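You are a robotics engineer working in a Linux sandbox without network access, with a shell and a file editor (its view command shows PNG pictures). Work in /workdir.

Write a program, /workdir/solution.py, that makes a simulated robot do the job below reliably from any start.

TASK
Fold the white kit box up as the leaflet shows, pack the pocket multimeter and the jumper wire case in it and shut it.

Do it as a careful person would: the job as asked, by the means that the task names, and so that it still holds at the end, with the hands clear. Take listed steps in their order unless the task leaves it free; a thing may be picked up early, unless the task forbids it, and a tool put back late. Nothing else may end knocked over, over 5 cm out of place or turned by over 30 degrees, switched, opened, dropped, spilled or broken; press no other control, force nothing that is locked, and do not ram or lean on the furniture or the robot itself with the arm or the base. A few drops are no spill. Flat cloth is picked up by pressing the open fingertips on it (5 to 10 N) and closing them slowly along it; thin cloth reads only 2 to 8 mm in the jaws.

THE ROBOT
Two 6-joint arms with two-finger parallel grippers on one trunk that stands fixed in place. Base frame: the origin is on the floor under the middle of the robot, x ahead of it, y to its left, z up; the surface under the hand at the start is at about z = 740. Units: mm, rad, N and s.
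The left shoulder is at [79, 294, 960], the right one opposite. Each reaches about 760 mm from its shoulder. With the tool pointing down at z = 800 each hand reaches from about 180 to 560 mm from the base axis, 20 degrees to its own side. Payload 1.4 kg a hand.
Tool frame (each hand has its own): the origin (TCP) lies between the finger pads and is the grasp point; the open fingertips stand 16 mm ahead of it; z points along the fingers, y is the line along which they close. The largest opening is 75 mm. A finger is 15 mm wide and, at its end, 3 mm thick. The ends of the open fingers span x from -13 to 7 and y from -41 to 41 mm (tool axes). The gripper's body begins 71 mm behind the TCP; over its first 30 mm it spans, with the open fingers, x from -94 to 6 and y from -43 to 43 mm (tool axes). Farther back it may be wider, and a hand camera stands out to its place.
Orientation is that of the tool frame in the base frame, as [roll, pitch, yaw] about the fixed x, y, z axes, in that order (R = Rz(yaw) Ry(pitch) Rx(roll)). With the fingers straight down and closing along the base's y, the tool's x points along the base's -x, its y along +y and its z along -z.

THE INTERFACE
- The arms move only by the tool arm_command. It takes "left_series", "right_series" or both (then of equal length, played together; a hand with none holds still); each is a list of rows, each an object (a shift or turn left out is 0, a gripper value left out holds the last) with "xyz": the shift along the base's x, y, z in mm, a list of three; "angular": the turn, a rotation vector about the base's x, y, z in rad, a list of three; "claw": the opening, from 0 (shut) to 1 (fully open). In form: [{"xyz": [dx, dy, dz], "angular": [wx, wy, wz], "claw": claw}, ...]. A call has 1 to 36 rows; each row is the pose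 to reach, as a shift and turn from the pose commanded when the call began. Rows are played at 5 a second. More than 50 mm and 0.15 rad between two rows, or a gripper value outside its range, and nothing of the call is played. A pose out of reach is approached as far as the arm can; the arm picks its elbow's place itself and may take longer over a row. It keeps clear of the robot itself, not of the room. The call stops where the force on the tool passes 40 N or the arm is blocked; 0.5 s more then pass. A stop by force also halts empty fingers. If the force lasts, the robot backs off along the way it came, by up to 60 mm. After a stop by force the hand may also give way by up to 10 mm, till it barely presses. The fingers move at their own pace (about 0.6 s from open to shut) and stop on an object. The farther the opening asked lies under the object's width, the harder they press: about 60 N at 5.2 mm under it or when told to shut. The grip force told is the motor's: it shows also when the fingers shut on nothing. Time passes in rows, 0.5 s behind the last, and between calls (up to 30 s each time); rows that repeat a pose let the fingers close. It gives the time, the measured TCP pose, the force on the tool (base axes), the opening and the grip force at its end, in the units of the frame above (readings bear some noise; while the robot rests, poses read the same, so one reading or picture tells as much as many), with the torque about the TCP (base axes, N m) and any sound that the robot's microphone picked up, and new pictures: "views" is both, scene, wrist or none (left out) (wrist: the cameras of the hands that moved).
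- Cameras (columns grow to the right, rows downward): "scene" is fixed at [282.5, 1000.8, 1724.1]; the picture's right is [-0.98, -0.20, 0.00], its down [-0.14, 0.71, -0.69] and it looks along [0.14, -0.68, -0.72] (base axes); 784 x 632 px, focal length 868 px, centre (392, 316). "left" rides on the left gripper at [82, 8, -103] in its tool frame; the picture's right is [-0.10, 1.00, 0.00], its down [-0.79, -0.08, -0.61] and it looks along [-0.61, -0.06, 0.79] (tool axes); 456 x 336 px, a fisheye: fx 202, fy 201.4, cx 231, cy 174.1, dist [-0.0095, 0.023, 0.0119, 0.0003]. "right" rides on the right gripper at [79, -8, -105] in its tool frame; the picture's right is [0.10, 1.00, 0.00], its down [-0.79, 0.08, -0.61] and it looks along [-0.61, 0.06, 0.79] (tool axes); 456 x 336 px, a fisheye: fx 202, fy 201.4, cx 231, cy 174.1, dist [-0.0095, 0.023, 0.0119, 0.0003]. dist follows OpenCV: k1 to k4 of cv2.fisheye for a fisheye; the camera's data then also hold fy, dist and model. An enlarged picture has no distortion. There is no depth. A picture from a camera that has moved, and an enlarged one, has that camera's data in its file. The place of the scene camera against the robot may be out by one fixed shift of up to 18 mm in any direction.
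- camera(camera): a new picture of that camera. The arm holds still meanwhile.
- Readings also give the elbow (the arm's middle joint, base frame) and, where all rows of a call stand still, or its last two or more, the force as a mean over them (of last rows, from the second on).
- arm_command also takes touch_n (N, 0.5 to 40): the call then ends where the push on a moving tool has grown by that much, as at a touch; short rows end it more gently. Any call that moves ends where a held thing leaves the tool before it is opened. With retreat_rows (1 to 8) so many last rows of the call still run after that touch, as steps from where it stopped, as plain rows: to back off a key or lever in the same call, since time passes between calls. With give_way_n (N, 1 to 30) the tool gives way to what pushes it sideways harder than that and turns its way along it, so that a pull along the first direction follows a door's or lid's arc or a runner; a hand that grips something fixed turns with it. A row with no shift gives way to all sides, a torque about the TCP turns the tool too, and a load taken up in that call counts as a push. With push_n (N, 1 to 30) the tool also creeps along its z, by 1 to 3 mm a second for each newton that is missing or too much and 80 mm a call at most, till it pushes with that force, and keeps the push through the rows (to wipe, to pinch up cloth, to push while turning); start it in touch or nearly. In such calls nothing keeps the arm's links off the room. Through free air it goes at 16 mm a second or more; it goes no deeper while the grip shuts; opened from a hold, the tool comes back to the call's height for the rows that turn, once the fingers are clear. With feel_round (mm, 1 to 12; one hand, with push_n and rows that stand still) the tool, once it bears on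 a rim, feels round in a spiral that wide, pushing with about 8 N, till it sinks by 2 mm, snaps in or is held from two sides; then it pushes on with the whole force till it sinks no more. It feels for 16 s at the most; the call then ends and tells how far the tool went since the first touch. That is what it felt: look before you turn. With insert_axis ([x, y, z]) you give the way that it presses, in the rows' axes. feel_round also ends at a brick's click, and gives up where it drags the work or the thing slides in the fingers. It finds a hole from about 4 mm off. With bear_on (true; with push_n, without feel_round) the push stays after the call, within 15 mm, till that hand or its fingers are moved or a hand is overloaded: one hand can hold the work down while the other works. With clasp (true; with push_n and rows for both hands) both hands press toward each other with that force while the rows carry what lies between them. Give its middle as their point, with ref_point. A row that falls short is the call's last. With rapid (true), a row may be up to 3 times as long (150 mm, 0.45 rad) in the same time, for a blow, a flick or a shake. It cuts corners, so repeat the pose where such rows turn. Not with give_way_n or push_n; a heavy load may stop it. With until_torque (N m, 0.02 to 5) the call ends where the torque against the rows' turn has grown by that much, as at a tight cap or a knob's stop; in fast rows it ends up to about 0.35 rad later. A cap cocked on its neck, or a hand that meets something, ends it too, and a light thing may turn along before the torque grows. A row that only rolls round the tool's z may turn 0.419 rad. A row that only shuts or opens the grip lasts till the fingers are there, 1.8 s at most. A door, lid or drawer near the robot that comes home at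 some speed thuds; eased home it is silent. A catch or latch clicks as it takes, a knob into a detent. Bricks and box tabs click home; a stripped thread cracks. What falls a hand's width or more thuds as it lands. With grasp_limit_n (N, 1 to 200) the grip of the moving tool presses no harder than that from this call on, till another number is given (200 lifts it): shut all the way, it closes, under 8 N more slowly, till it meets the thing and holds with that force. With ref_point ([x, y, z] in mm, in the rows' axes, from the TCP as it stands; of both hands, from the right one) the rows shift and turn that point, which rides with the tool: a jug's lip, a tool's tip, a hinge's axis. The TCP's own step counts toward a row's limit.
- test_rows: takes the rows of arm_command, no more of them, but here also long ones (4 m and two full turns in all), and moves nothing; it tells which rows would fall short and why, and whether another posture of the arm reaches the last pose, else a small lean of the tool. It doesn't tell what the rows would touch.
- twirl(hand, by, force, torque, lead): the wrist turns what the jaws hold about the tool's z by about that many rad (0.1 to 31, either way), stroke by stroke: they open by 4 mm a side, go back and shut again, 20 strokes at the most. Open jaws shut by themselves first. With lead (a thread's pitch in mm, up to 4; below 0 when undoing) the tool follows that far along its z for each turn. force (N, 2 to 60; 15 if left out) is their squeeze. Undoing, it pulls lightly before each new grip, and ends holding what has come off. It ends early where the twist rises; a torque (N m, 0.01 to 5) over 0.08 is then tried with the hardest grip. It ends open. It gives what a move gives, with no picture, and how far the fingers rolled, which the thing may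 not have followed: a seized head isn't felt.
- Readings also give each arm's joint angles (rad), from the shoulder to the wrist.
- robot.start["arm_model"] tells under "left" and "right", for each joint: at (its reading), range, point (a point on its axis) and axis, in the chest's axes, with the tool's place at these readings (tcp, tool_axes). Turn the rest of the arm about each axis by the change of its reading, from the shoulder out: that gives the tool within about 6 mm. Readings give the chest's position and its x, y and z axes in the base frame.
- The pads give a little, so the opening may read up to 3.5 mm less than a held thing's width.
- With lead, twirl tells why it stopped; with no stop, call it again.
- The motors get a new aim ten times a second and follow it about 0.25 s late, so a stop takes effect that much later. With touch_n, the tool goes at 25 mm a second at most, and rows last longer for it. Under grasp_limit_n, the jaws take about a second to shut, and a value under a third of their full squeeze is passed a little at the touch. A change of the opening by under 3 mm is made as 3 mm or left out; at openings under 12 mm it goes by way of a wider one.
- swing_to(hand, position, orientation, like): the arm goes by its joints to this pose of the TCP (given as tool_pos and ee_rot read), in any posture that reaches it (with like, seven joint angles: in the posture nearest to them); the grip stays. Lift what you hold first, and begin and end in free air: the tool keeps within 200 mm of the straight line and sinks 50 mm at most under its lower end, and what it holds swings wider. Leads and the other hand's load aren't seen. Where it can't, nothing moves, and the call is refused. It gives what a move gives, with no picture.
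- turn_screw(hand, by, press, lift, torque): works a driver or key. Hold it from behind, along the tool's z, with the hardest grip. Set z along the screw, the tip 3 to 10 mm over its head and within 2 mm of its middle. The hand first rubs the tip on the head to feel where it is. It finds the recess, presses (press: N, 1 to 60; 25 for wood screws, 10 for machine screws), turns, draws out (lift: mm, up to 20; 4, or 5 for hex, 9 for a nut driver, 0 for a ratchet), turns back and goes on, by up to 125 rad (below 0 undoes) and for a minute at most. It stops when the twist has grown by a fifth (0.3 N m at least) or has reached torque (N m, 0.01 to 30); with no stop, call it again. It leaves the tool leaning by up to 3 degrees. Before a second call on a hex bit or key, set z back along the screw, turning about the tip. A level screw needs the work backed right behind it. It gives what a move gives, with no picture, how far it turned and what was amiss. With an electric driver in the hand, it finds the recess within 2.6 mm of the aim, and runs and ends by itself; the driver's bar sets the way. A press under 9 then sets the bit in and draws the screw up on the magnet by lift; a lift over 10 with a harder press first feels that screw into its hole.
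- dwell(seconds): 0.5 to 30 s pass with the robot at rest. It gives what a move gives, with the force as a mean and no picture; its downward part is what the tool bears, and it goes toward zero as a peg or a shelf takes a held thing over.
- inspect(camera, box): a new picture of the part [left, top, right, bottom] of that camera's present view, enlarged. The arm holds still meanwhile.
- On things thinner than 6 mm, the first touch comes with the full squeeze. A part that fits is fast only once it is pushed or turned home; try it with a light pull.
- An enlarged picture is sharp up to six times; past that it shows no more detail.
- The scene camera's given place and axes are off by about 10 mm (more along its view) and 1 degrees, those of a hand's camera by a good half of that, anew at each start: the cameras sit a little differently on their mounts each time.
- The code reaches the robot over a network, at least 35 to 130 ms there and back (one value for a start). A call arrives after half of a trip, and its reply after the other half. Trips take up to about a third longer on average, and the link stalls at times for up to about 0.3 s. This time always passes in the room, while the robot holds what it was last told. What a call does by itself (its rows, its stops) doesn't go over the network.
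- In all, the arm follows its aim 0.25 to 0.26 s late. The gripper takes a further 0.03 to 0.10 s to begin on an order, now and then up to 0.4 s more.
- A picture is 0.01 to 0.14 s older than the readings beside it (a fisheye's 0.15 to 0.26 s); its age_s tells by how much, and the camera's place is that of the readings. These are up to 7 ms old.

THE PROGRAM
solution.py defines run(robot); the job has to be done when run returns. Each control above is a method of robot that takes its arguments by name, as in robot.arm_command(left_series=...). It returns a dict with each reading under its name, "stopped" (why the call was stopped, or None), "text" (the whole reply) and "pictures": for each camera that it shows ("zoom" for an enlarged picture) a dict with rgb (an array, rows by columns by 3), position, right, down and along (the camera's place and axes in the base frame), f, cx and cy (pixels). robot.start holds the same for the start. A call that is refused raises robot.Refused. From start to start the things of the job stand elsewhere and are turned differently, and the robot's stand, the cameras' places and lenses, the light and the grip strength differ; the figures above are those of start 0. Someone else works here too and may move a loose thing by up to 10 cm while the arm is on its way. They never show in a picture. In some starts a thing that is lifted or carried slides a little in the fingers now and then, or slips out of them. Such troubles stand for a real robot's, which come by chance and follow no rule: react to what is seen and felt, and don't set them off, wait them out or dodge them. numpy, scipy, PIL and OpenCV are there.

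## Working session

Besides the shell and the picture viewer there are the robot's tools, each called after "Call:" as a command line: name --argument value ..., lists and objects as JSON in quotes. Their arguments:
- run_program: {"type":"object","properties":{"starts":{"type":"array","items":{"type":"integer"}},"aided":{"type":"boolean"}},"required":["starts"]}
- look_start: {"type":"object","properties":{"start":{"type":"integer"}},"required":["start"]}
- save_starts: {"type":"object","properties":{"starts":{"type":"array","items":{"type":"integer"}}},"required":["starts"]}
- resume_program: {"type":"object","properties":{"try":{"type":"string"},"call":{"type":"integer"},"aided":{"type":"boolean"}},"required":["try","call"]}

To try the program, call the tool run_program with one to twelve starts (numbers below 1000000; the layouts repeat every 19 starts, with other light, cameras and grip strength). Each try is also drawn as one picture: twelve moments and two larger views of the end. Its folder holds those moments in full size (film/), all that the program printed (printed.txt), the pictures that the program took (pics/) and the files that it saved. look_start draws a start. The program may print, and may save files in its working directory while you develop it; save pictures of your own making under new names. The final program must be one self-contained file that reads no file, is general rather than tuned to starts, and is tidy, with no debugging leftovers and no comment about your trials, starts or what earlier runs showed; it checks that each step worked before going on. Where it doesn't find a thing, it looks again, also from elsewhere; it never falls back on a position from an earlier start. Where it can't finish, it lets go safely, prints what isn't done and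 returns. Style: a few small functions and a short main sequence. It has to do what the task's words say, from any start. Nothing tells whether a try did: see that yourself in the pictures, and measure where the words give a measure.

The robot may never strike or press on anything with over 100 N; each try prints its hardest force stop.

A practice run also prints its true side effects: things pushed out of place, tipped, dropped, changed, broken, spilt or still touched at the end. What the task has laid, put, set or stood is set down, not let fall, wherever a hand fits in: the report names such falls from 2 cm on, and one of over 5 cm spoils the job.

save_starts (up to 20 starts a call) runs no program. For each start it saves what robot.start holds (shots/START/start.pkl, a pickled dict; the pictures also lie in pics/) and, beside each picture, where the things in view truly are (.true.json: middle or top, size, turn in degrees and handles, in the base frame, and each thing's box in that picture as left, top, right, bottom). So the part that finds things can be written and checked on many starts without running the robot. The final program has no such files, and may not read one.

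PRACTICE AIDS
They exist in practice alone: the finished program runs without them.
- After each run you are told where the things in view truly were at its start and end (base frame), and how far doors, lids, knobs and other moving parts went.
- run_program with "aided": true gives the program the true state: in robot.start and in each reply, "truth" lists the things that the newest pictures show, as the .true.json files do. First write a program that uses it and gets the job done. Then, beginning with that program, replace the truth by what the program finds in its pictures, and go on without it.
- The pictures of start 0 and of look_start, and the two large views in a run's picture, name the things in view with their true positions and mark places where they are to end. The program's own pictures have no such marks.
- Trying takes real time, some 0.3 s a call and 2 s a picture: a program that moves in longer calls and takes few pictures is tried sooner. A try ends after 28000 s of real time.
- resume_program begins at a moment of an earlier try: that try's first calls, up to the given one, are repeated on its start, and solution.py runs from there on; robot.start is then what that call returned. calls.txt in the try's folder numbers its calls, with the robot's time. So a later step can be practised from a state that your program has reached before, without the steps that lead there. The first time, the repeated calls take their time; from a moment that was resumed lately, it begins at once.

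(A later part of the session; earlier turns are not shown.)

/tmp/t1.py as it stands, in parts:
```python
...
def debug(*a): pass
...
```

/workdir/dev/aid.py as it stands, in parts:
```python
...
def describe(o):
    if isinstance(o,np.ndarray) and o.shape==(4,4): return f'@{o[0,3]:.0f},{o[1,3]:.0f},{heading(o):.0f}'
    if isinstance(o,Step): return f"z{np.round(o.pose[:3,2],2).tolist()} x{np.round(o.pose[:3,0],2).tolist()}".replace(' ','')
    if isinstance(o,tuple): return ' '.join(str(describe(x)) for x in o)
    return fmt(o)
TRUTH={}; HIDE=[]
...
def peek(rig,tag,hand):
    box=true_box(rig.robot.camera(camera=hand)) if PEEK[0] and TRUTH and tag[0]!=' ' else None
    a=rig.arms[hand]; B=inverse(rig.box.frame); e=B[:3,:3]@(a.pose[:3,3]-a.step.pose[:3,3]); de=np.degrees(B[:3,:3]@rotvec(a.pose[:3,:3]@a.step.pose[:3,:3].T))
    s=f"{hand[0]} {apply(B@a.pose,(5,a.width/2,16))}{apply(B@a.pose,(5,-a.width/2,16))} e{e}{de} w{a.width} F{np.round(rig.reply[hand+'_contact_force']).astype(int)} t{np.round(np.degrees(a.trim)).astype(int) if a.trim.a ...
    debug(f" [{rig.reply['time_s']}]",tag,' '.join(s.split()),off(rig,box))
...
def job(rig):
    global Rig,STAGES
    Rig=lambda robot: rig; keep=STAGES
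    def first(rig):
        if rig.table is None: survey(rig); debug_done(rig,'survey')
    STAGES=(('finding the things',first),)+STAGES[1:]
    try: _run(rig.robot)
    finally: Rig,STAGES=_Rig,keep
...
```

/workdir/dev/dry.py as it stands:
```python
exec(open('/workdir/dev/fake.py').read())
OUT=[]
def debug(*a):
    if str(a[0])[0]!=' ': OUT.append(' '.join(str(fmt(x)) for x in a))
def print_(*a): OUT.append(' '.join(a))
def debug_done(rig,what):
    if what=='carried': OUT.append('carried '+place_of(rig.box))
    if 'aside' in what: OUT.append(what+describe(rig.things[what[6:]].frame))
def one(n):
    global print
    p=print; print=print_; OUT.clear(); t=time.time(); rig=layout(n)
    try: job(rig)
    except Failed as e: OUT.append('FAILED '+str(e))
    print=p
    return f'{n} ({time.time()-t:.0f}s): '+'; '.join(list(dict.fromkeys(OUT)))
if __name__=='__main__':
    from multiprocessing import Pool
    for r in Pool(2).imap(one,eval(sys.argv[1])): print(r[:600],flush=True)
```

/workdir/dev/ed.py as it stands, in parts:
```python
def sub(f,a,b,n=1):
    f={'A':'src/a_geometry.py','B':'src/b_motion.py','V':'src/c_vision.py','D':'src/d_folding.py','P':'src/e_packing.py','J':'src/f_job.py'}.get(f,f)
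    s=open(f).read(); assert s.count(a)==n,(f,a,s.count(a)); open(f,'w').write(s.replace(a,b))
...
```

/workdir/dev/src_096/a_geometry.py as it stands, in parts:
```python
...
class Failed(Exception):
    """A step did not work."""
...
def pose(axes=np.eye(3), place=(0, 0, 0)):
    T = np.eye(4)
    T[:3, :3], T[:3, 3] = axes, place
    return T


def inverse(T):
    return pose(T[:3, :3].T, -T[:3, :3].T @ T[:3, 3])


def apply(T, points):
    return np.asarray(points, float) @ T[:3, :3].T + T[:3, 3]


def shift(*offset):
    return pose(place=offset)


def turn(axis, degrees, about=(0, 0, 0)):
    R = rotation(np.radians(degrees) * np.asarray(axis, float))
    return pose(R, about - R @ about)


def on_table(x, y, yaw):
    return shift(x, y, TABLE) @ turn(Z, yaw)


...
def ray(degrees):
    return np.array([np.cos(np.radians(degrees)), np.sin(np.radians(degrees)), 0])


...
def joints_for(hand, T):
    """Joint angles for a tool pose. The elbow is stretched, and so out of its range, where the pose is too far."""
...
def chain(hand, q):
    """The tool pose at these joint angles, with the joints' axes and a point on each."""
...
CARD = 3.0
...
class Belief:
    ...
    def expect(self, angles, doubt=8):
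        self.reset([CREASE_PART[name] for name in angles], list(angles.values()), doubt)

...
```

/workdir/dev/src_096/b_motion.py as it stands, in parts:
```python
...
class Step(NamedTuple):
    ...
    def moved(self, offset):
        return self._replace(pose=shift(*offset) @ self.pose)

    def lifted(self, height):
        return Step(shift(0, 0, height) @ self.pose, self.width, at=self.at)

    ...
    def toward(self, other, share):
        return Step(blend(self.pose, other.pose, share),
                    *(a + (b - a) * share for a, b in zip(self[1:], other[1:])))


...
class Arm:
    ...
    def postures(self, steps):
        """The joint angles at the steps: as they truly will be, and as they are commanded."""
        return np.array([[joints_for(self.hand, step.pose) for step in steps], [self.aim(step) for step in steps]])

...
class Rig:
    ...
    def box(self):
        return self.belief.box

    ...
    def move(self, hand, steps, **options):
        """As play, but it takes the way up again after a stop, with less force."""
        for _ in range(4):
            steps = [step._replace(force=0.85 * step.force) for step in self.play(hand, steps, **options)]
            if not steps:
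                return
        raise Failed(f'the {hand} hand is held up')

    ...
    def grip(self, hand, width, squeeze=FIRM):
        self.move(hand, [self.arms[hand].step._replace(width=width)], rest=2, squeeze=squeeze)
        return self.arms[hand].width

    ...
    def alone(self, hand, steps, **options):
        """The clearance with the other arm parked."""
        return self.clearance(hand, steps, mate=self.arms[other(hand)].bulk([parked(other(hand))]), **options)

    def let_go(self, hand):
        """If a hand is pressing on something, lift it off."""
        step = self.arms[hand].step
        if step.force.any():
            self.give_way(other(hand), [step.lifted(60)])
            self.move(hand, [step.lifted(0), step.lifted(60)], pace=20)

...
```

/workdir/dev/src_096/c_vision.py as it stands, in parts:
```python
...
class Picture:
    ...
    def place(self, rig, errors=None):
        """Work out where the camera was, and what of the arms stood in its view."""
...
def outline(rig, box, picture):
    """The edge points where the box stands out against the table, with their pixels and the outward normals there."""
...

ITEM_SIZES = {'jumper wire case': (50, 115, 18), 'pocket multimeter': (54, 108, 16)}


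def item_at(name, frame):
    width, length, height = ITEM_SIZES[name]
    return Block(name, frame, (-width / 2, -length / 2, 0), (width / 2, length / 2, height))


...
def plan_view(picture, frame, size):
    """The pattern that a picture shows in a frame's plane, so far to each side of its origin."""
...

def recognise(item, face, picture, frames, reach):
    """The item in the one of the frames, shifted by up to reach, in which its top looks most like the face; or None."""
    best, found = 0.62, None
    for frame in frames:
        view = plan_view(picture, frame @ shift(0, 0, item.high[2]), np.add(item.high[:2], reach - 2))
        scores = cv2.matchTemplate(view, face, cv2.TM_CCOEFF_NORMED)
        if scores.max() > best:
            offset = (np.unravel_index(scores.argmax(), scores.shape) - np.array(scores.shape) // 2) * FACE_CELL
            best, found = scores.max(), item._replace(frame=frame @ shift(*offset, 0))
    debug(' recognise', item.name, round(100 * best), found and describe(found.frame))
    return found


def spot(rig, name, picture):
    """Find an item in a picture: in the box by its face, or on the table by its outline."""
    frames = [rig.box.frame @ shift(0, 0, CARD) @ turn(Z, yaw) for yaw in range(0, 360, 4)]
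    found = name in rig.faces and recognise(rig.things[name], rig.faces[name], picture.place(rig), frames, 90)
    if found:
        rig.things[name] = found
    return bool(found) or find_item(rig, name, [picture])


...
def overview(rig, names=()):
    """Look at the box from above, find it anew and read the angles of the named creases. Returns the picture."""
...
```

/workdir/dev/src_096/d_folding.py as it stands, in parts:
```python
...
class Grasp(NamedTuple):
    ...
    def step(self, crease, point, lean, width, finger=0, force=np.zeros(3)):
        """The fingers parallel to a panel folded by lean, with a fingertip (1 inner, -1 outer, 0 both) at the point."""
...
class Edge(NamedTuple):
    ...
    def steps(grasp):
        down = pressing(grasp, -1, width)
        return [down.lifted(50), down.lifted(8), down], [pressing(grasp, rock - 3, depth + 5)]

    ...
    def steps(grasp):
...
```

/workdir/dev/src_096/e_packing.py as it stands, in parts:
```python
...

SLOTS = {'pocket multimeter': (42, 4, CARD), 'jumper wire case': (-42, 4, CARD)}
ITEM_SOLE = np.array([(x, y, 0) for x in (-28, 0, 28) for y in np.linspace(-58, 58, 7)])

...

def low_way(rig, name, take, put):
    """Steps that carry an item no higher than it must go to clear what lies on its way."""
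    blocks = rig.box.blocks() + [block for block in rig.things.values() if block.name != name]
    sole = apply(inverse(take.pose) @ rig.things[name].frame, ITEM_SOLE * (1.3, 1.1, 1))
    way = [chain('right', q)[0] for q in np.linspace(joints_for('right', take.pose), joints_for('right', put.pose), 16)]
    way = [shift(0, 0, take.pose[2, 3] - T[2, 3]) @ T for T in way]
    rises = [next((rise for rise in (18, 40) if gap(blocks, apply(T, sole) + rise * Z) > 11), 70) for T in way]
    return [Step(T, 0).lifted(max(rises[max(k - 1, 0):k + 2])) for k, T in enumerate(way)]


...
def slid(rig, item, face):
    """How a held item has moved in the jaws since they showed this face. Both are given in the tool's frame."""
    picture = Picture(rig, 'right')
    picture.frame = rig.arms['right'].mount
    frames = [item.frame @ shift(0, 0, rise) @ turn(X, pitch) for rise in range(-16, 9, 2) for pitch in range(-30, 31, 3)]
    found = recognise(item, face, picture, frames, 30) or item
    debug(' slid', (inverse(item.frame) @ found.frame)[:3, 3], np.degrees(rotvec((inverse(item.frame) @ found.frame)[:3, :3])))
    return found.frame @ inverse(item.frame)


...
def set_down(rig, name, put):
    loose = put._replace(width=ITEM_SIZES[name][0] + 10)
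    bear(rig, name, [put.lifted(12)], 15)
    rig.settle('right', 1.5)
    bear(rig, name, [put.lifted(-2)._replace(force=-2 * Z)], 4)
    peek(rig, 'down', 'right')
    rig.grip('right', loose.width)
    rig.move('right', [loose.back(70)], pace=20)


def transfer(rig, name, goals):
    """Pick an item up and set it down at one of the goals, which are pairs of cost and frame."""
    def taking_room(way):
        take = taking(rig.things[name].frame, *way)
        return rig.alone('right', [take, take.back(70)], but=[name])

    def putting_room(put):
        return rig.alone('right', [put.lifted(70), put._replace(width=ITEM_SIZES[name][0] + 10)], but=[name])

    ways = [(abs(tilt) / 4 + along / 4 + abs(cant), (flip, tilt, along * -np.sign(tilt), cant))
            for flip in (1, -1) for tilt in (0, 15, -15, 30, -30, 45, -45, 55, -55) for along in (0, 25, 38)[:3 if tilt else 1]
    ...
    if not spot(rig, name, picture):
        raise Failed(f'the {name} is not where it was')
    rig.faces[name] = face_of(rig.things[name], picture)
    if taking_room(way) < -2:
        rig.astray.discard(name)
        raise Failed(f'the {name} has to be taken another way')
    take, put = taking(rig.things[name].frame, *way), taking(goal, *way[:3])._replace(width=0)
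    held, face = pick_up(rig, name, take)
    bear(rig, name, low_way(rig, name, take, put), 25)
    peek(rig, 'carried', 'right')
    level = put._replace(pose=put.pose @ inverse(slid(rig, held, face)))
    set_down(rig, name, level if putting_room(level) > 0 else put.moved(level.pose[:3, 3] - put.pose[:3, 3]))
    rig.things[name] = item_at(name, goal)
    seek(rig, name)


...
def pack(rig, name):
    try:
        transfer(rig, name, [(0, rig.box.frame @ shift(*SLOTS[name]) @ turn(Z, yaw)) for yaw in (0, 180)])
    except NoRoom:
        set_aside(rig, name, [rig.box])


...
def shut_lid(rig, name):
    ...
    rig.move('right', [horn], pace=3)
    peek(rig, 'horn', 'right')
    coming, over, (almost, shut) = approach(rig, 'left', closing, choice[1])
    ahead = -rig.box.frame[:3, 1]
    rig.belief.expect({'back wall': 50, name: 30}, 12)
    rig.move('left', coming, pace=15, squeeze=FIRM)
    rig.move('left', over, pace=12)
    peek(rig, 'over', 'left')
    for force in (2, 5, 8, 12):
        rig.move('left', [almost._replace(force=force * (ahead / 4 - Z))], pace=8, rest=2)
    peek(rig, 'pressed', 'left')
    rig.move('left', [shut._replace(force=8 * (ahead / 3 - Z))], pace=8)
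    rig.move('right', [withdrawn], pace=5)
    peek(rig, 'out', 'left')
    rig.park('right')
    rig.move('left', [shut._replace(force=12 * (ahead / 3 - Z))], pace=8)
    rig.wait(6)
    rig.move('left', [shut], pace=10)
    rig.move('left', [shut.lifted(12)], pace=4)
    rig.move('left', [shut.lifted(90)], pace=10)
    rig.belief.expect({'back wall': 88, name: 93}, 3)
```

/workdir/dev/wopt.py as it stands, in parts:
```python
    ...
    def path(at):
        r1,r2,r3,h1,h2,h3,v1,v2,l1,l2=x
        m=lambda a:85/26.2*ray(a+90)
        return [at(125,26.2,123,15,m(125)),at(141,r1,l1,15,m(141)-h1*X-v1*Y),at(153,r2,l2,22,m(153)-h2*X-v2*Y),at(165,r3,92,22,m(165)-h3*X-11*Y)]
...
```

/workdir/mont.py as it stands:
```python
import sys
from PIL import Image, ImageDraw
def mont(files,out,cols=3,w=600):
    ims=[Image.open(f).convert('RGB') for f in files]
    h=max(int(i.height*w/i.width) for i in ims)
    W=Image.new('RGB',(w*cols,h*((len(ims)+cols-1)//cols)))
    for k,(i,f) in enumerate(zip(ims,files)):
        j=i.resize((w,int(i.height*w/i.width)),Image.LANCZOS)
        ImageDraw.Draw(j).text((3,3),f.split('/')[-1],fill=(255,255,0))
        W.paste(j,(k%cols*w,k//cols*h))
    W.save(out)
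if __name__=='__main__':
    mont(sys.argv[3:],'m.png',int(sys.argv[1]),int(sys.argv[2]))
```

View /workdir/m.png

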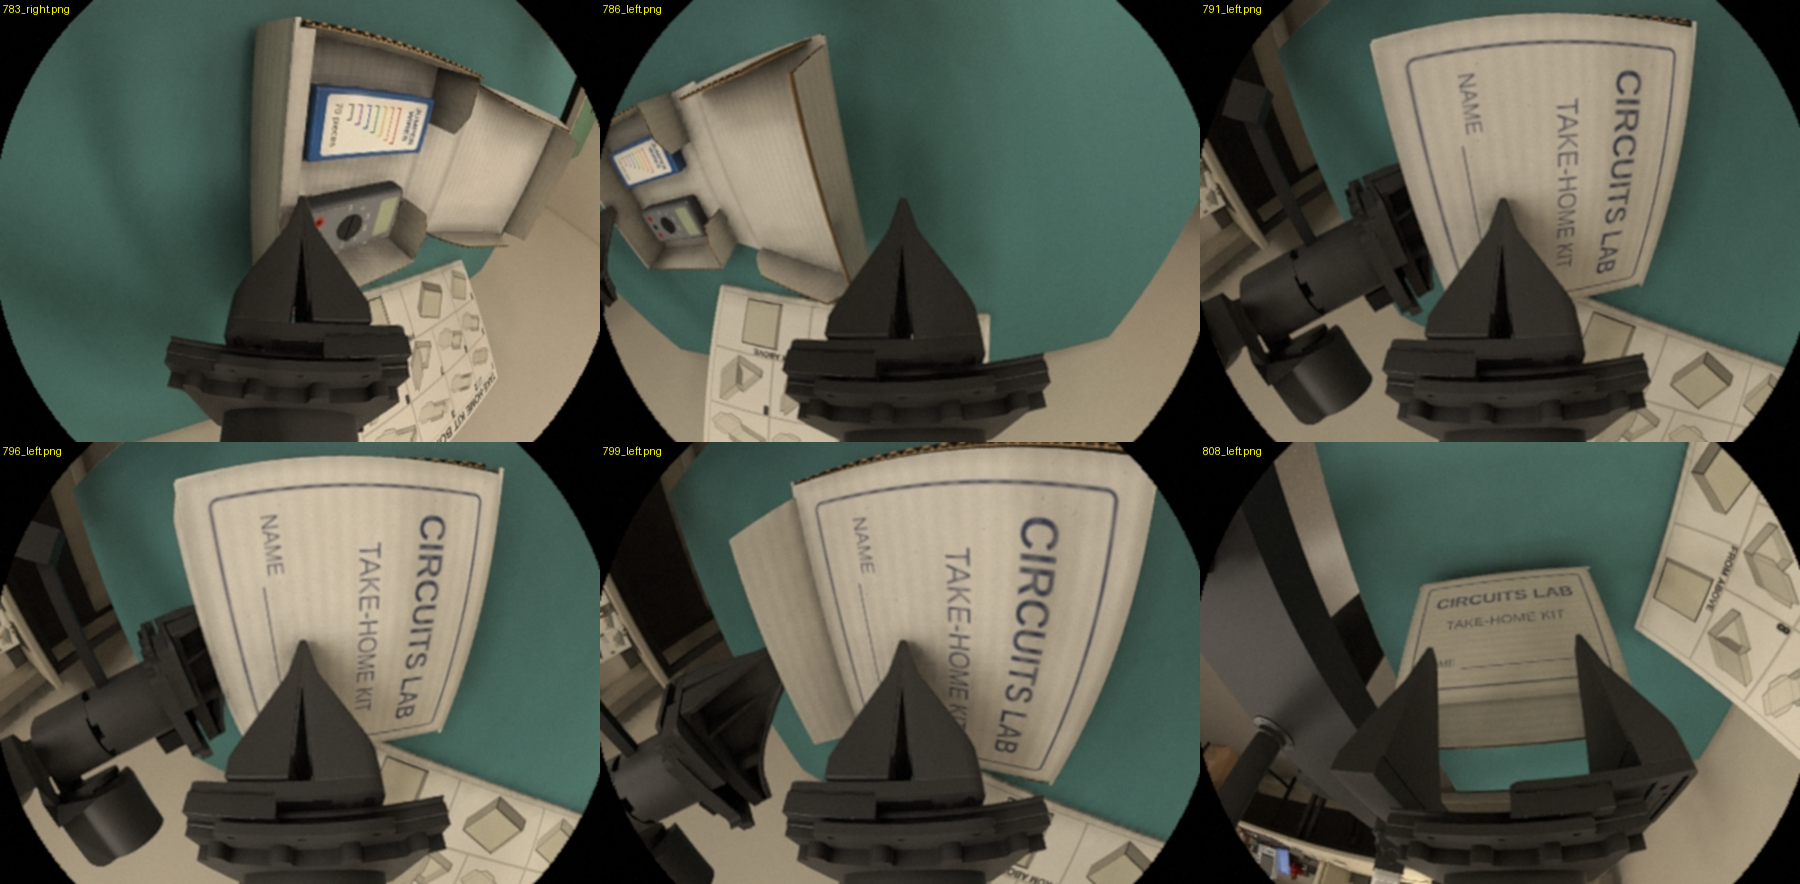

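```bash
cd /workdir; tail -32 runs/096_start64/log.txt | cut -c1-230; tail -60 runs/096_start64/calls.txt | head -32 | tr '\n' ';'; ls runs/096_start64/pics | grep png | tail -14; cat runs/096_start64/printed.txt | tail -5 | cut -c1-200; ls runs/096_start64 | grep -v -E "^(fit|shot)"
```

```text
 plan look z[-0.01,0.26,-0.97]x[0.02,-0.97,-0.26] 25.0 strain
TEXT head pan, tilt: [-0.197, 1.148]
TEXT head pan, tilt: [-0.197, 1.148]
 recognise jumper wire case 62 None
 item jumper wire case [456. -23.  91.] 0.27
 plan look z[-0.0,0.0,-1.0]x[0.02,-1.0,-0.0] 25.0 strain
TEXT head pan, tilt: [-0.197, 1.148]
TEXT head pan, tilt: [-0.197, 1.148]
 recognise jumper wire case 62 None
 item jumper wire case [444. -47.  90.] 0.38
 plan look z[0.14,0.22,-0.97]x[-0.53,-0.8,-0.26] 25.0 strain
TEXT head pan, tilt: [-0.197, 1.148]
TEXT head pan, tilt: [-0.197, 1.148]
 recognise jumper wire case 62 None
 item jumper wire case [450. -41.  90.] 0.42
 plan look z[-0.0,0.0,-1.0]x[0.02,-1.0,-0.0] 25.0 strain
TEXT head pan, tilt: [-0.197, 1.148]
TEXT head pan, tilt: [-0.197, 1.148]
 recognise jumper wire case 62 None
 item jumper wire case [378. -14.  89.] 0.08
 plan look z[-0.0,0.0,-1.0]x[0.02,-1.0,-0.0] 25.0 strain
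TEXT head pan, tilt: [-0.197, 1.148]
TEXT head pan, tilt: [-0.197, 1.148]
 recognise jumper wire case 62 None
 item jumper wire case [450. -47.  94.] 0.41
 plan look z[-0.0,0.0,-1.0]x[0.02,-1.0,-0.0] 25.0 strain
TEXT head pan, tilt: [-0.197, 1.148]
TEXT head pan, tilt: [-0.197, 1.148]
 recognise jumper wire case 62 None
 item jumper wire case [447. -44.  93.] 0.41
PRINT Stopped, as the jumper wire case is not to be seen. Not done: packing it, shutting it
TEXT head pan, tilt: [-0.197, 1.148]
638 1283.2 s arm_command;639 1285.8 s arm_command;640 1285.8 s camera;641 1286.9 s dwell;642 1287.0 s camera;643 1289.0 s arm_command;644 1290.0 s arm_command;645 1291.0 s arm_command;646 1292.0 s arm_command;647 1293.7 s arm_command;648 1293.8 s camera;649 1295.6 s arm_command;650 1297.2 s arm_command;651 1298.4 s arm_command;652 1299.5 s dwell;653 1299.5 s camera;654 1301.2 s arm_command;655 1302.2 s dwell;656 1302.3 s camera;657 1308.9 s arm_command;658 1310.0 s dwell;659 1310.1 s camera;660 1312.2 s arm_command;661 1313.2 s arm_command;662 1314.6 s arm_command;663 1316.8 s arm_command;664 1316.8 s camera;665 1317.9 s dwell;666 1318.0 s camera;667 1322.8 s arm_command;668 1323.6 s swing_to;669 1324.3 s swing_to;705_right.png
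710_right.png
714_right.png
717_right.png
722_right.png
724_right.png
733_right.png
736_right.png
739_right.png
742_right.png
745_right.png
748_right.png
751_right.png
754_right.png
Trying again, as no room to fold the right front ear.
Trying again, as the jumper wire case slipped out.
Stopped, as the jumper wire case is not to be seen. Not done: packing it, shutting it
calls.txt
film
film.png
log.txt
pics
printed.txt
solution.py
```

```bash
cd /workdir; grep -h -B3 -A8 "slipped out" runs/09[0-6]_start*/log.txt | cut -c1-200 | grep -v "^ *item" | head -60; echo; grep -h " slid " runs/09[3-6]_start*/log.txt | awk '{print}' | tr -s ' ' | sort -t'[' -k3 | awk 'length>0' | head -120 | tr '\n' ';' | cut -c1-5000
```

```text
 [264.3] taken r [-136. -323.6 3.5][ -82.6 -328.2 3.4] e[-1.2 -0.6 -0.6][-0.1 0.1 0.1] w53.6 F[1 0 0] t[0 0 0 0 0 0] | d1,1,-0.1 
STOP 267.3 row 6 (right hand): the held thing left the tool; the commanded  [] 6/16 q [ 28  22 122  35  88 -58] dq [-1  0  0  0  0  4] gap 5 F [-1  1 -1]
PRINT Trying again, as the pocket multimeter slipped out.
 plan look z[-0.2,0.46,-0.87]x[0.34,-0.8,-0.5] 25.0 strain
 plan look z[-0.0,0.0,-1.0]x[0.39,-0.92,-0.0] 25.0 strain
 recognise pocket multimeter 62 None
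[280.6] #21 bend left side 159/166s2 159/167s1 > 311,160,22.9 | d4,-0,-0.0 
 plan carry the pocket multimeter @320,-220,-45 1 0 0 0 25.0 strain
 recognise pocket multimeter 62 None
--
TEXT head pan, tilt: [-0.197, 1.148]
TEXT head pan, tilt: [-0.197, 1.148]
TEXT head pan, tilt: [-0.197, 1.148]
PRINT Trying again, as the jumper wire case slipped out.
TEXT head pan, tilt: [-0.197, 1.148]
TEXT head pan, tilt: [-0.197, 1.148]
 plan look z[-0.01,0.5,-0.87]x[0.02,-0.87,-0.5] 25.0 strain
travel right -35.4 joints
TEXT head pan, tilt: [-0.197, 1.148]
TEXT head pan, tilt: [-0.197, 1.148]
 plan look z[-0.01,0.26,-0.97]x[0.02,-0.97,-0.26] 25.0 strain
TEXT head pan, tilt: [-0.197, 1.148]

 slid [0. 1.5 0.1] [ 3. -0. 0.]; slid [0. 1.5 0.1] [ 3. -0. 0.]; slid [0. 3. 4.2] [ 3. -0. 0.]; slid [ 0. -3. 2.2] [-3. -0. -0.]; slid [ 1.5 1.5 -8.1] [-3. -0. -0.]; slid [ 0. -1.5 4.1] [-3. -0. 0.]; slid [-0. -3. -5.8] [-3. 0. 0.]; slid [-0. -6. 6.3] [-3. 0. 0.]; slid [-0. -6. 6.3] [-3. 0. 0.]; slid [ 0. -1.5 2. ] [0. 0. 0.]; slid [ 0. 0. -4.] [0. 0. 0.]; slid [ 0. 0. -6.] [0. 0. 0.]; slid [ 0. 0. -6.] [0. 0. 0.]; slid [ 0. 1.5 -2. ] [0. 0. 0.]; slid [ 1.5 -4.5 0. ] [0. 0. 0.]; slid [-0. -1.5 0. ] [0. 0. 0.]; slid [-0. -1.5 2. ] [0. 0. 0.]; slid [-0. -1.5 2. ] [0. 0. 0.]; slid [-0. 1.5 2. ] [0. 0. 0.]; slid [-0. 1.5 2. ] [0. 0. 0.]; slid [0. 0. 0.] [0. 0. 0.]; slid [0. 0. 0.] [0. 0. 0.]; slid [0. 0. 0.] [0. 0. 0.]; slid [0. 0. 0.] [0. 0. 0.]; slid [0. 0. 0.] [0. 0. 0.]; slid [0. 0. 0.] [0. 0. 0.]; slid [0. 0. 0.] [0. 0. 0.]; slid [0. 0. 0.] [0. 0. 0.]; slid [0. 0. 0.] [0. 0. 0.]; slid [0. 0. 0.] [0. 0. 0.]; slid [0. 0. 0.] [0. 0. 0.]; slid [0. 0. 0.] [0. 0. 0.]; slid [0. 0. 0.] [0. 0. 0.]; slid [0. 0. 0.] [0. 0. 0.]; slid [0. 0. 0.] [0. 0. 0.]; slid [0. 0. 0.] [0. 0. 0.]; slid [0. 0. 0.] [0. 0. 0.];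 slid [0. 0. 0.] [0. 0. 0.]; slid [0. 0. 0.] [0. 0. 0.]; slid [0. 0. 0.] [0. 0. 0.]; slid [0. 0. 0.] [0. 0. 0.]; slid [0. 0. 0.] [0. 0. 0.]; slid [0. 0. 0.] [0. 0. 0.]; slid [0. 0. 0.] [0. 0. 0.]; slid [0. 0. 0.] [0. 0. 0.]; slid [0. 0. 0.] [0. 0. 0.]; slid [0. 0. 0.] [0. 0. 0.]; slid [0. 0. 0.] [0. 0. 0.]; slid [0. 0. 0.] [0. 0. 0.]; slid [0. 0. 0.] [0. 0. 0.]; slid [0. 0. 0.] [0. 0. 0.]; slid [0. 0. 0.] [0. 0. 0.]; slid [0. 0. 0.] [0. 0. 0.]; slid [0. 0. 0.] [0. 0. 0.]; slid [0. 0. 0.] [0. 0. 0.]; slid [0. 0. 0.] [0. 0. 0.]; slid [0. 0. 0.] [0. 0. 0.]; slid [0. 0. 0.] [0. 0. 0.]; slid [0. 0. 0.] [0. 0. 0.]; slid [0. 0. 0.] [0. 0. 0.]; slid [0. 0. 0.] [0. 0. 0.]; slid [0. 0. 0.] [0. 0. 0.]; slid [0. 0. 0.] [0. 0. 0.]; slid [0. 0. 0.] [0. 0. 0.]; slid [0. 0. 0.] [0. 0. 0.]; slid [0. 0. 0.] [0. 0. 0.]; slid [0. 0. 0.] [0. 0. 0.]; slid [0. 0. 0.] [0. 0. 0.]; slid [0. 0. 0.] [0. 0. 0.]; slid [0. 0. 0.] [0. 0. 0.]; slid [0. 0. 0.] [0. 0. 0.]; slid [0. 0. 0.] [0. 0. 0.]; slid [0. 0. 0.] [0. 0. 0.]; slid [0. 0. 0.] [0. 0. 0.]; slid [0. 0. 0.] [0. 0. 0.]; slid [0. 0. 0.] [0. 0. 0.]; slid [0. 0. 0.] [0. 0. 0.]; slid [0. 0. 0.] [0. 0. 0.]; slid [0. 0. 0.] [0. 0. 0.]; slid [0. 0. 0.] [0. 0. 0.]; slid [0. 0. 0.] [0. 0. 0.]; slid [0. 0. 0.] [0. 0. 0.]; slid [0. 0. 0.] [0. 0. 0.]; slid [0. 0. 0.] [0. 0. 0.]; slid [0. 0. 0.] [0. 0. 0.]; slid [0. 0. 0.] [0. 0. 0.]; slid [0. 0. 0.] [0. 0. 0.]; slid [0. 0. 0.] [0. 0. 0.]; slid [0. 0. 0.] [0. 0. 0.]; slid [0. 0. 0.] [0. 0. 0.]; slid [0. 0. 0.] [0. 0. 0.]; slid [0. 0. 0.] [0. 0. 0.]; slid [0. 0. 0.] [0. 0. 0.]; slid [0. 0. 0.] [0. 0. 0.]; slid [0. 0. 0.] [0. 0. 0.]; slid [0. 0. 0.] [0. 0. 0.]; slid [0. 0. 0.] [0. 0. 0.]; slid [0. 0. 0.] [0. 0. 0.]; slid [0. 0. 0.] [0. 0. 0.]; slid [0. 0. 0.] [0. 0. 0.]; slid [0. 0. 0.] [0. 0. 0.]; slid [0.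 0. 0.] [0. 0. 0.]; slid [0. 0. 0.] [0. 0. 0.]; slid [0. 0. 0.] [0. 0. 0.]; slid [0. 0. 0.] [0. 0. 0.]; slid [0. 0. 0.] [0. 0. 0.]; slid [0. 0. 0.] [0. 0. 0.]; slid [0. 0. 0.] [0. 0. 0.]; slid [0. 0. 0.] [0. 0. 0.]; slid [0. 0. 0.] [0. 0. 0.]; slid [0. 0. 0.] [0. 0. 0.]; slid [0. 0. 0.] [0. 0. 0.]; slid [0. 0. 0.] [0. 0. 0.]; slid [0. 0. 0.] [0. 0. 0.]; slid [0. 0. 0.] [0. 0. 0.]; slid [0. 0. 0.] [0. 0. 0.]; slid [0. 0. 0.] [0. 0. 0.]; slid [0. 0. 0.] [0. 0. 0.]; slid [0. 0. 0.] [0. 0. 0.]; slid [0. 0. 0.] [0. 0. 0.];
```

```bash
cd /workdir; grep -v "^TEXT" runs/096_start64/log.txt | grep -n -B12 -A8 "slipped out" | cut -c1-250; grep -c "head pan" runs/096_start*/log.txt | tr '\n' ' '; python mont.py 3 600 runs/096_start64/pics/{717,722,724,733,739,742}_right.png; sed -n 660,680p runs/096_start64/calls.txt | tr '\n' ';'
```

```text
171- [1285.8] carried r [14.5 -4. 75.3][68.2 -4.4 75.1] e[-0.6 -1.8 -1.9][-0.5 0.2 -0.5] w53.7 F[ 1 2 -1] t | d-1,2,0.0 rfe=90 rbe=87 lbe=88 fw=90 wt=78
172- recognise pocket multimeter 95 @1,1,90
173- slid [0. 0. 0.] [0. 0. 0.]
174- [1293.7] down r [14.8 -1.3 13.6][68.5 -1. 13.4] e[-0.3 1.1 8.3][0. 0.2 0.2] w53.7 F[-4 -5 4] t[ 0 0 -1 0 0 0] | d-1,2,0.0 rfe=90 rbe=87 lbe=88 fw=90 wt=78
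175- plan look z[-0.01,0.5,-0.87]x[0.02,-0.87,-0.5] 25.0 strain
176- recognise pocket multimeter 79 @423,62,-179
177- plan look z[-0.01,0.5,-0.87]x[0.02,-0.87,-0.5] 25.0 strain
178-[1302.2] #54 pack pocket multimeter 195/211s2 198/210s1 > 383,58,1.2 | d-1,-0,-0.1 rfe=90 wt=78
179- plan carry the jumper wire case @341,61,-179 -1 0 0 0 10.5 pocket multimeter
180- item jumper wire case [ 558. -140.   11.] 0.57
181- [1316.8] taken r [ 194.6 -190.1 2.6][ 145.8 -198.7 2.6] e[ 0.7 0.4 -1.4][ 0. -0. 0.2] w49.5 F[2 0 0] t[0 1 0 0 0 0] | d-1,-1,-0.1 rfe=90 wt=78
182-STOP 1322.8 row 20 (right hand): the held thing left the tool; the commanded [] 20/36 q [31 64 40 76 91 39] dq [ 0  0 -1  0  0 -2] gap 3 F [-6 -5  1]
183:PRINT Trying again, as the jumper wire case slipped out.
184- plan look z[-0.01,0.5,-0.87]x[0.02,-0.87,-0.5] 25.0 strain
185-travel right -35.4 joints
186- plan look z[-0.01,0.26,-0.97]x[0.02,-0.97,-0.26] 25.0 strain
187- recognise jumper wire case 62 None
188- item jumper wire case [450. -47.  95.] 0.44
189- plan look z[-0.01,0.26,-0.97]x[0.02,-0.97,-0.26] 25.0 strain
190- recognise jumper wire case 62 None
191- item jumper wire case [456. -23.  91.] 0.27
runs/096_start57/log.txt:0 runs/096_start58/log.txt:0 runs/096_start59/log.txt:0 runs/096_start60/log.txt:0 runs/096_start61/log.txt:0 runs/096_start62/log.txt:0 runs/096_start63/log.txt:0 runs/096_start64/log.txt:587 runs/096_start67/log.txt:0 runs/096_start71/log.txt:0 runs/096_start74/log.txt:0 runs/096_start79/log.txt:0 660 1312.2 s arm_command;661 1313.2 s arm_command;662 1314.6 s arm_command;663 1316.8 s arm_command;664 1316.8 s camera;665 1317.9 s dwell;666 1318.0 s camera;667 1322.8 s arm_command;668 1323.6 s swing_to;669 1324.3 s swing_to;670 1325.1 s arm_command;671 1326.5 s arm_command;672 1328.4 s arm_command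;673 1334.2 s arm_command;674 1335.2 s dwell;675 1335.3 s camera;676 1337.0 s arm_command;677 1338.0 s dwell;678 1338.1 s camera;679 1340.6 s arm_command;680 1341.7 s dwell;
```

View /workdir/m.png

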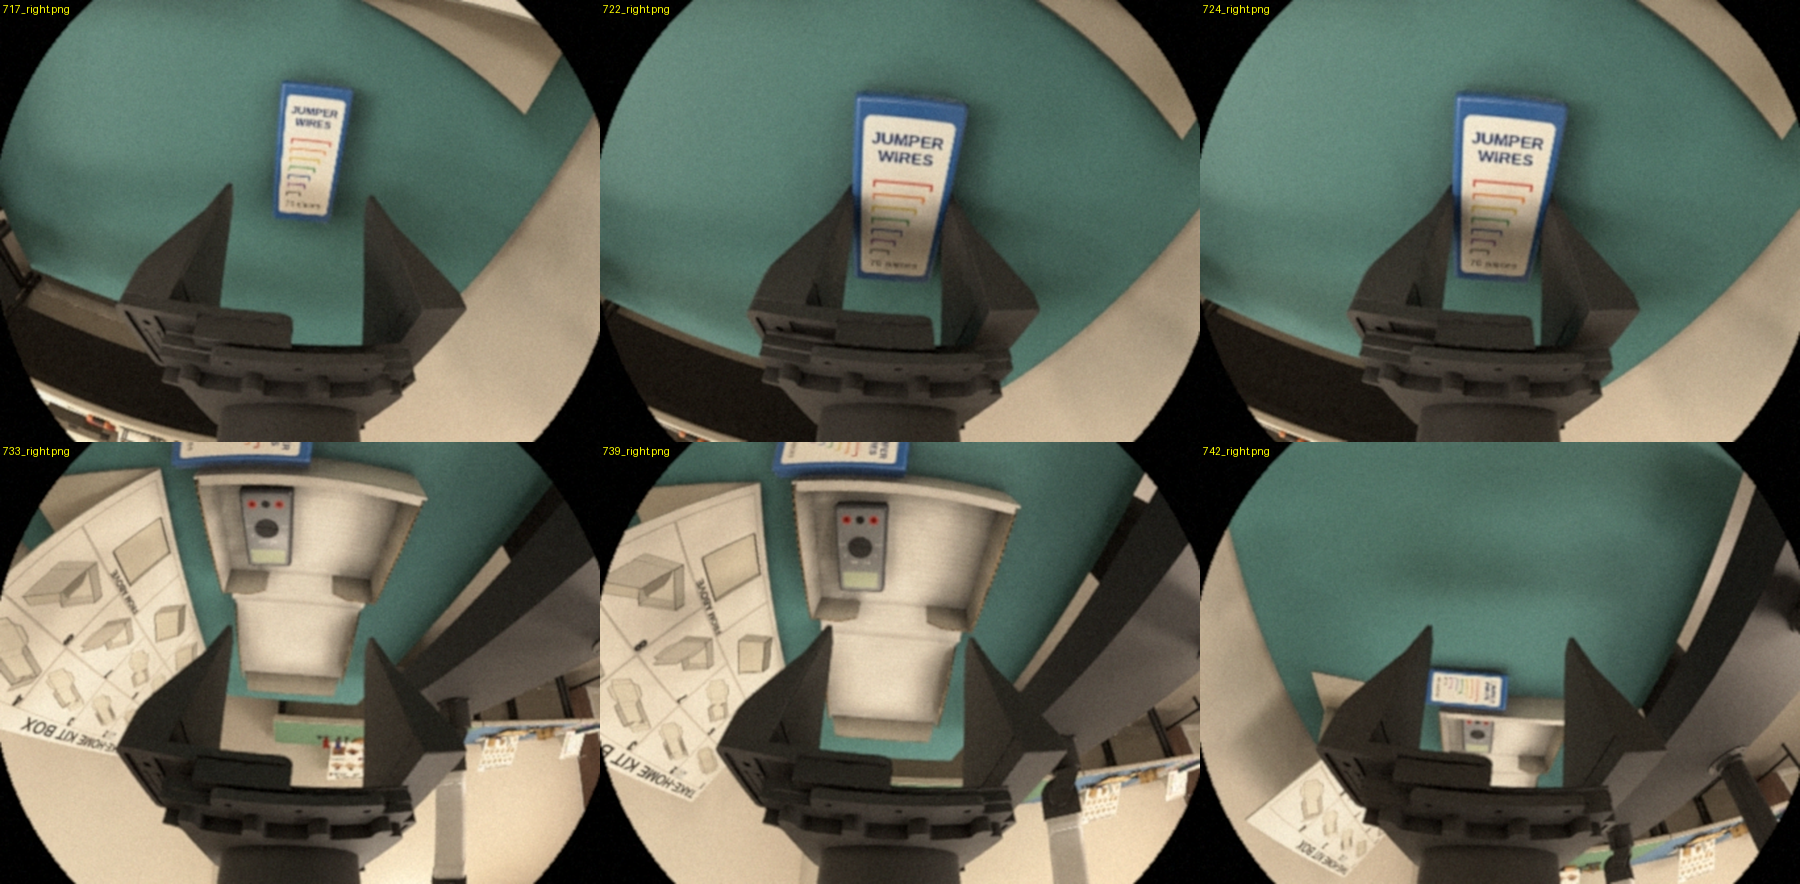

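```bash
cd /workdir; cat dev/ed.py dev/build.py; cat > /tmp/e1.py <<'EOF'
import sys; sys.path.insert(0,'dev')
from ed import *
sub(V,'''def recognise(item, face, picture, frames, reach):
    """The item in the one of the frames, shifted by up to reach, in which its top looks most like the face; or None."""
    best, found = 0.62, None
    for frame in frames:
        view = plan_view(picture, frame @ shift(0, 0, item.high[2]), np.add(item.high[:2], reach - 2))
''','''def recognise(item, face, picture, places):
    """The item where its top looks most like the face, or None. Places are frames, each with how far off it may be."""
    best, found = 0.62, None
    for frame, reach in places:
        view = plan_view(picture, frame @ shift(0, 0, item.high[2]), np.add(item.high[:2], reach) - 2)
''',1)
sub(V,'''def spot(rig, name, picture):
    """Find an item in a picture: in the box by its face, or on the table by its outline."""
    frames = [rig.box.frame @ shift(0, 0, CARD) @ turn(Z, yaw) for yaw in range(0, 360, 4)]
    found = name in rig.faces and recognise(rig.things[name], rig.faces[name], picture.place(rig), frames, 90)
''','''def resting_places(box, name):
    """Where an item that was carried to the box may be: flat in it or before it, or leaning on its front wall."""
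    flat = [(shift(0, y, z) @ turn(Z, yaw), 90) for y, z in ((0, CARD), (-170, 0)) for yaw in range(0, 360, 4)]
    leaning = [(shift(SLOTS[name][0], edge, 51) @ turn(X, -side * slope)
                @ shift(0, side * ((51 - floor) / ray(slope)[1] - ITEM_SIZES[name][1] / 2), 0) @ turn(Z, yaw + turned), (36, 9))
               for side, edge, floor in ((1, -74.5, CARD), (-1, -83.5, 0)) for slope in range(26, 72, 3)
               for yaw in range(-18, 19, 3) for turned in (0, 180)]
    return [(box.frame @ frame, reach) for frame, reach in flat + leaning]


def spot(rig, name, picture):
    """Find an item in a picture: at the box by its face, or on the table by its outline."""
    found = name in rig.faces and recognise(rig.things[name], rig.faces[name], picture.place(rig), resting_places(rig.box, name))
''',1)
sub(V,"""    debug(' recognise', item.name, round(100 * best), found and describe(found.frame))""",
"""    debug(' recognise', item.name, round(100 * best), found and (describe(found.frame), found.frame[2, 3], np.degrees(np.arccos(found.frame[2, 2]))))""",1)
sub(V,"""ITEM_SIZES = {'jumper wire case': (50, 115, 18), 'pocket multimeter': (54, 108, 16)}
""","""ITEM_SIZES = {'jumper wire case': (50, 115, 18), 'pocket multimeter': (54, 108, 16)}
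SLOTS = {'pocket multimeter': (42, 4, CARD), 'jumper wire case': (-42, 4, CARD)}  # their places in the box
""",1)
sub(P,"""SLOTS = {'pocket multimeter': (42, 4, CARD), 'jumper wire case': (-42, 4, CARD)}
""","",1)
sub(P,'''def low_way(rig, name, take, put):
    """Steps that carry an item no higher than it must go to clear what lies on its way."""
''','''def low_way(rig, name, take, *stops):
    """Steps that carry an item by the stops, no higher than it must go to clear what lies on its way."""
''',1)
sub(P,'''    way = [chain('right', q)[0] for q in np.linspace(joints_for('right', take.pose), joints_for('right', put.pose), 16)]
''','''    postures = [joints_for('right', step.pose) for step in (take, *stops)]
    way = [chain('right', q)[0] for ends in zip(postures, postures[1:]) for q in np.linspace(*ends, 14)]
''',1)
sub(P,'''    frames = [item.frame @ shift(0, 0, rise) @ turn(X, pitch) for rise in range(-16, 9, 2) for pitch in range(-30, 31, 3)]
    found = recognise(item, face, picture, frames, 30) or item
''','''    places = [(item.frame @ shift(0, 0, rise) @ turn(X, pitch), 30) for rise in range(-16, 9, 2) for pitch in range(-30, 31, 3)]
    found = recognise(item, face, picture, places) or item
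''',1)
sub(P,'''def transfer(rig, name, goals):
    """Pick an item up and set it down at one of the goals, which are pairs of cost and frame."""
''','''def transfer(rig, name, goals, run_up=0):
    """Pick an item up and set it down at one of the goals, which are pairs of cost and frame.

    Over the run-up it goes straight in from the box's front, so that it passes over nothing but the front wall."""
    def lined_up(put):
        inward = rig.box.frame[:3, 1]
        return put.moved(np.clip((rig.things[name].frame - put.pose)[:3, 3] @ inward, -run_up, 0) * inward)

''',1)
sub(P,'''        return rig.alone('right', [put.lifted(70), put._replace(width=ITEM_SIZES[name][0] + 10)], but=[name])
''','''        loose = put._replace(width=ITEM_SIZES[name][0] + 10)
        return rig.alone('right', [lined_up(put).lifted(70), put.lifted(70), loose], but=[name])
''',1)
sub(P,"low_way(rig, name, take, put), 25)","low_way(rig, name, take, lined_up(put), put), 25)",1)
sub(P,"for yaw in (0, 180)])\n    except NoRoom","for yaw in (0, 180)], 185)\n    except NoRoom",1)
sub(P,'''    for force in (2, 5, 8, 12):
        rig.move('left', [almost._replace(force=force * (ahead / 4 - Z))], pace=8, rest=2)
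    peek(rig, 'pressed', 'left')
''','''    rig.move('left', [almost._replace(force=2 * (ahead / 4 - Z))], pace=8, rest=2)
    peek(rig, 'borne', 'left')
    rig.move('right', [horn.moved(14 * horn.pose[:3, 2] - 3 * ahead)], pace=3, rest=2)
    peek(rig, 'drawn', 'right')
    for force in (5, 8, 12):
        rig.move('left', [almost._replace(force=force * (ahead / 4 - Z))], pace=8, rest=2)
        peek(rig, 'pressed', 'left')
''',1)
EOF
python /tmp/e1.py; cat dev/dry2.py | head -50
```

```text
def sub(f,a,b,n=1):
    f={'A':'src/a_geometry.py','B':'src/b_motion.py','V':'src/c_vision.py','D':'src/d_folding.py','P':'src/e_packing.py','J':'src/f_job.py'}.get(f,f)
    s=open(f).read(); assert s.count(a)==n,(f,a,s.count(a)); open(f,'w').write(s.replace(a,b))
def cut(f,a,b,new):
    f={'A':'src/a_geometry.py','B':'src/b_motion.py','V':'src/c_vision.py','D':'src/d_folding.py','P':'src/e_packing.py','J':'src/f_job.py'}.get(f,f)
    s=open(f).read(); i=s.index(a); j=s.index(b,i) if b else len(s); open(f,'w').write(s[:i]+new+s[j:])
A,B,V,D,P,J='ABVDPJ'
"""python dev/build.py [dev 'go(robot,batch=True)'] -> solution.py"""
import glob,re,sys
src=''.join(open(f).read() for f in sorted(glob.glob('/workdir/src/*.py')))
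if len(sys.argv)>1 and sys.argv[1]=='dev':
    aid=open('/workdir/dev/aid.py').read()
    aid=re.sub(r"for f in sorted\(glob.glob\('/workdir/src.*\n",'',aid)
    out=src+'\n\n'+aid+f"\ndef run(robot): {sys.argv[2] if len(sys.argv)>2 else 'go(robot,batch=True)'}\n"
else:
    out=re.sub(r'(?m)^ *(debug\w*|peek)\(.*\n','',src)
    out=out.replace("        self.tightest = min(room, key=room.get)\n        return room[self.tightest]","        return min(room.values())")
    assert not re.search('debug|peek|tightest|describe',out)
open('/workdir/solution.py','w').write(out); print(len(out.split('\n')),'lines')
# dry run from the state after the survey of an earlier try
exec(open('/workdir/dev/dry.py').read().split("if __name__")[0])
def layout(name):
    _,S,_=pickle.load(open(f'/workdir/runs/{name}/shot011.pkl','rb'))
    rig=fake_rig(*S[2][0][PLACE_PART]); rig.table=S[0]['table']; rig.things={k:Block(*b) for k,b in S[3].items()}
    return rig
if __name__=='__main__':
    from multiprocessing import Pool
    for r in Pool(2).imap(one,sys.argv[1:]): print(r[:700],flush=True)
```

```bash
cd /workdir; cat > /tmp/e2.py <<'EOF'
import sys; sys.path.insert(0,'dev')
from ed import *
sub(P,'''        peek(rig, 'pressed', 'left')
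''','''        peek(rig, 'pressed', 'left')
    if rig.arms['left'].pose[2, 3] > almost.pose[2, 3] + 17:
        rig.let_go('left')
        raise Failed('the flap does not slide in')
''',1)
sub(P,'''    rig.belief.expect({'back wall': 88, name: 93}, 3)''','''    rig.belief.expect({'back wall': 88, name: 93}, 3)
    try:
        overview(rig)
    except Failed:  # a lid that does not hold springs back
        rig.belief.expect({'back wall': 51, name: 55}, 6)''',1)
EOF
python /tmp/e2.py
cat >> dev/aid.py <<'EOF'

def test(rig):
    "from a state before the case is packed: let it go at chosen places, as a trial of finding and taking it again"
    global bear
    keep=bear; spots=list(DROPS)
    def dropping(rig,name,steps,pace):
        if pace==25 and spots:
            y=spots.pop(0); ys=np.array([apply(inverse(rig.box.frame),s.pose[:3,3])[1] for s in steps])
            k=int(np.argmax(ys>y)); a,b=steps[max(k-1,0)],steps[k]
            keep(rig,name,steps[:k]+[a.toward(b,np.clip((y-ys[k-1])/(ys[k]-ys[k-1]+1e-6),0,1)) if k else b],pace)
            rig.grip('right',70); peek(rig,'dropped','right'); debug('item',TRUTH[name]['centre'],TRUTH[name].get('yaw'))
            rig.things[name]=item_at(name,on_table(*rig.arms['right'].pose[:2,3],0)); raise Failed('test drop')
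        keep(rig,name,steps,pace)
    bear=dropping
    try: job(rig)
    finally: bear=keep
DROPS=[-105,-55]
EOF
python dev/build.py dev 'go(robot,f=test)'; OMP_NUM_THREADS=1 timeout 500 python dev/dry2.py 096_start57 096_start64 096_start58 096_start60
```

```text
2193 lines
096_start57 (29s): aside jumper wire case@380,-260,-45; aside pocket multimeter@280,-220,-45; carried 382,55,-2.0; The box is folded up, packed and shut.
096_start64 (28s): carried 382,55,-2.0; The box is folded up, packed and shut.
096_start58 (33s): aside jumper wire case@440,-300,-45; carried 377,55,2.0; The box is folded up, packed and shut.
096_start60 (31s): aside jumper wire case@360,-220,-135; aside pocket multimeter@480,-220,0; carried 382,55,-2.0; carried 402,55,-8.0; The box is folded up, packed and shut.
```

Call:
resume_program --try "096_start57" --call 714 --aided true

```text
start 57: the program ran to its end; ended at 1424 s after 42 calls; force stops 2, the hardest at 40 N; side effects: none; picture: runs/097_start57/film.png
truly, at the start (base frame, mm): white kit box middle [355.0, 145.0, 741.0], turned 22.0 degrees; pocket multimeter middle [308.0, -149.0, 751.0], turned 38.0 degrees; white kit box inside top [354.0, 147.0, 743.0], turned 22.0 degrees; jumper wire case middle [461.0, -93.0, 749.0], turned -78.0 degrees; white kit box back wall middle [315.0, 243.0, 741.0], turned to -0.0 degrees (shut 90.0, open 0.0); white kit box right side middle [466.0, 191.0, 741.0], turned to 0.0 degrees (shut 90.0, open 0.0); white kit box right back ear middle [426.0, 288.0, 741.0], turned to 0.0 degrees (shut 90.0, open 0.0); white kit box left side middle [244.0, 100.0, 741.0], turned to 0.0 degrees (shut 90.0, open 0.0); white kit box left back ear middle [204.0, 197.0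, 741.0], turned to 0.0 degrees (shut 90.0, open 0.0); white kit box front wall middle [395.0, 48.0, 741.0], turned to -0.0 degrees (shut 90.0, open 0.0); white kit box lid middle [277.0, 335.0, 741.0], turned to -0.0 degrees (shut 90.0, open 0.0); white kit box wall top middle [405.0, 23.0, 741.0], turned to -0.0 degrees (shut 90.0, open 0.0); white kit box right lid wing middle [377.0, 380.0, 741.0], turned to 0.0 degrees (shut 90.0, open 0.0); white kit box right front ear middle [507.0, 92.0, 741.0], turned to -0.0 degrees (shut 90.0, open 0.0); white kit box left lid wing middle [174.0, 296.0, 741.0], turned to 0.0 degrees (shut 90.0, open 0.0); white kit box left front ear middle [284.0, 0.0, 741.0], turned to -0.0 degrees (shut 90.0, open 0.0)
truly, at the end (base frame, mm): white kit box middle [384.0, 55.0, 741.0], turned -2.0 degrees; white kit box back wall middle [388.0, 138.0, 765.0], turned to 87.5 degrees (shut 90.0, open 0.0)
truly, parts that move: white kit box back wall turns from 90 (shut) to 0 (open) degrees: -0 at the start, -0.6 to 90.5 on the way, 87.5 at the end; white kit box right side turns from 90 (shut) to 0 (open) degrees: 0 at the start, 0 to 150.5 on the way, 89.6 at the end; white kit box right back ear turns from 90 (shut) to 0 (open) degrees: 0 at the start, -36.2 to 149.7 on the way, 89.4 at the end; white kit box left side turns from 90 (shut) to 0 (open) degrees: 0 at the start, 0 to 150.3 on the way, 90.2 at the end; white kit box left back ear turns from 90 (shut) to 0 (open) degrees: 0 at the start, -35.7 to 148.7 on the way, 89.4 at the end; white kit box front wall turns from 90 (shut) to 0 (open) degrees: -0 at the start, -0.3 to 90.7 on the way, 89.6 at the end; white kit box lid turns from 90 (shut) to 0 (open) degrees: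 -0 at the start, -0.8 to 94.9 on the way, 94.4 at the end; white kit box wall top turns from 90 (shut) to 0 (open) degrees: -0 at the start, -0 to 80.3 on the way, 77.2 at the end
[1417.0] #66 shut_lid lid 182/182s2 181/181s1 160/161s1 161/163s0 > bw=88 l=93 383,52,-2.9 | d1,3,0.6 wt=77 iw=102 lfp=85
The box is folded up, packed and shut.
```

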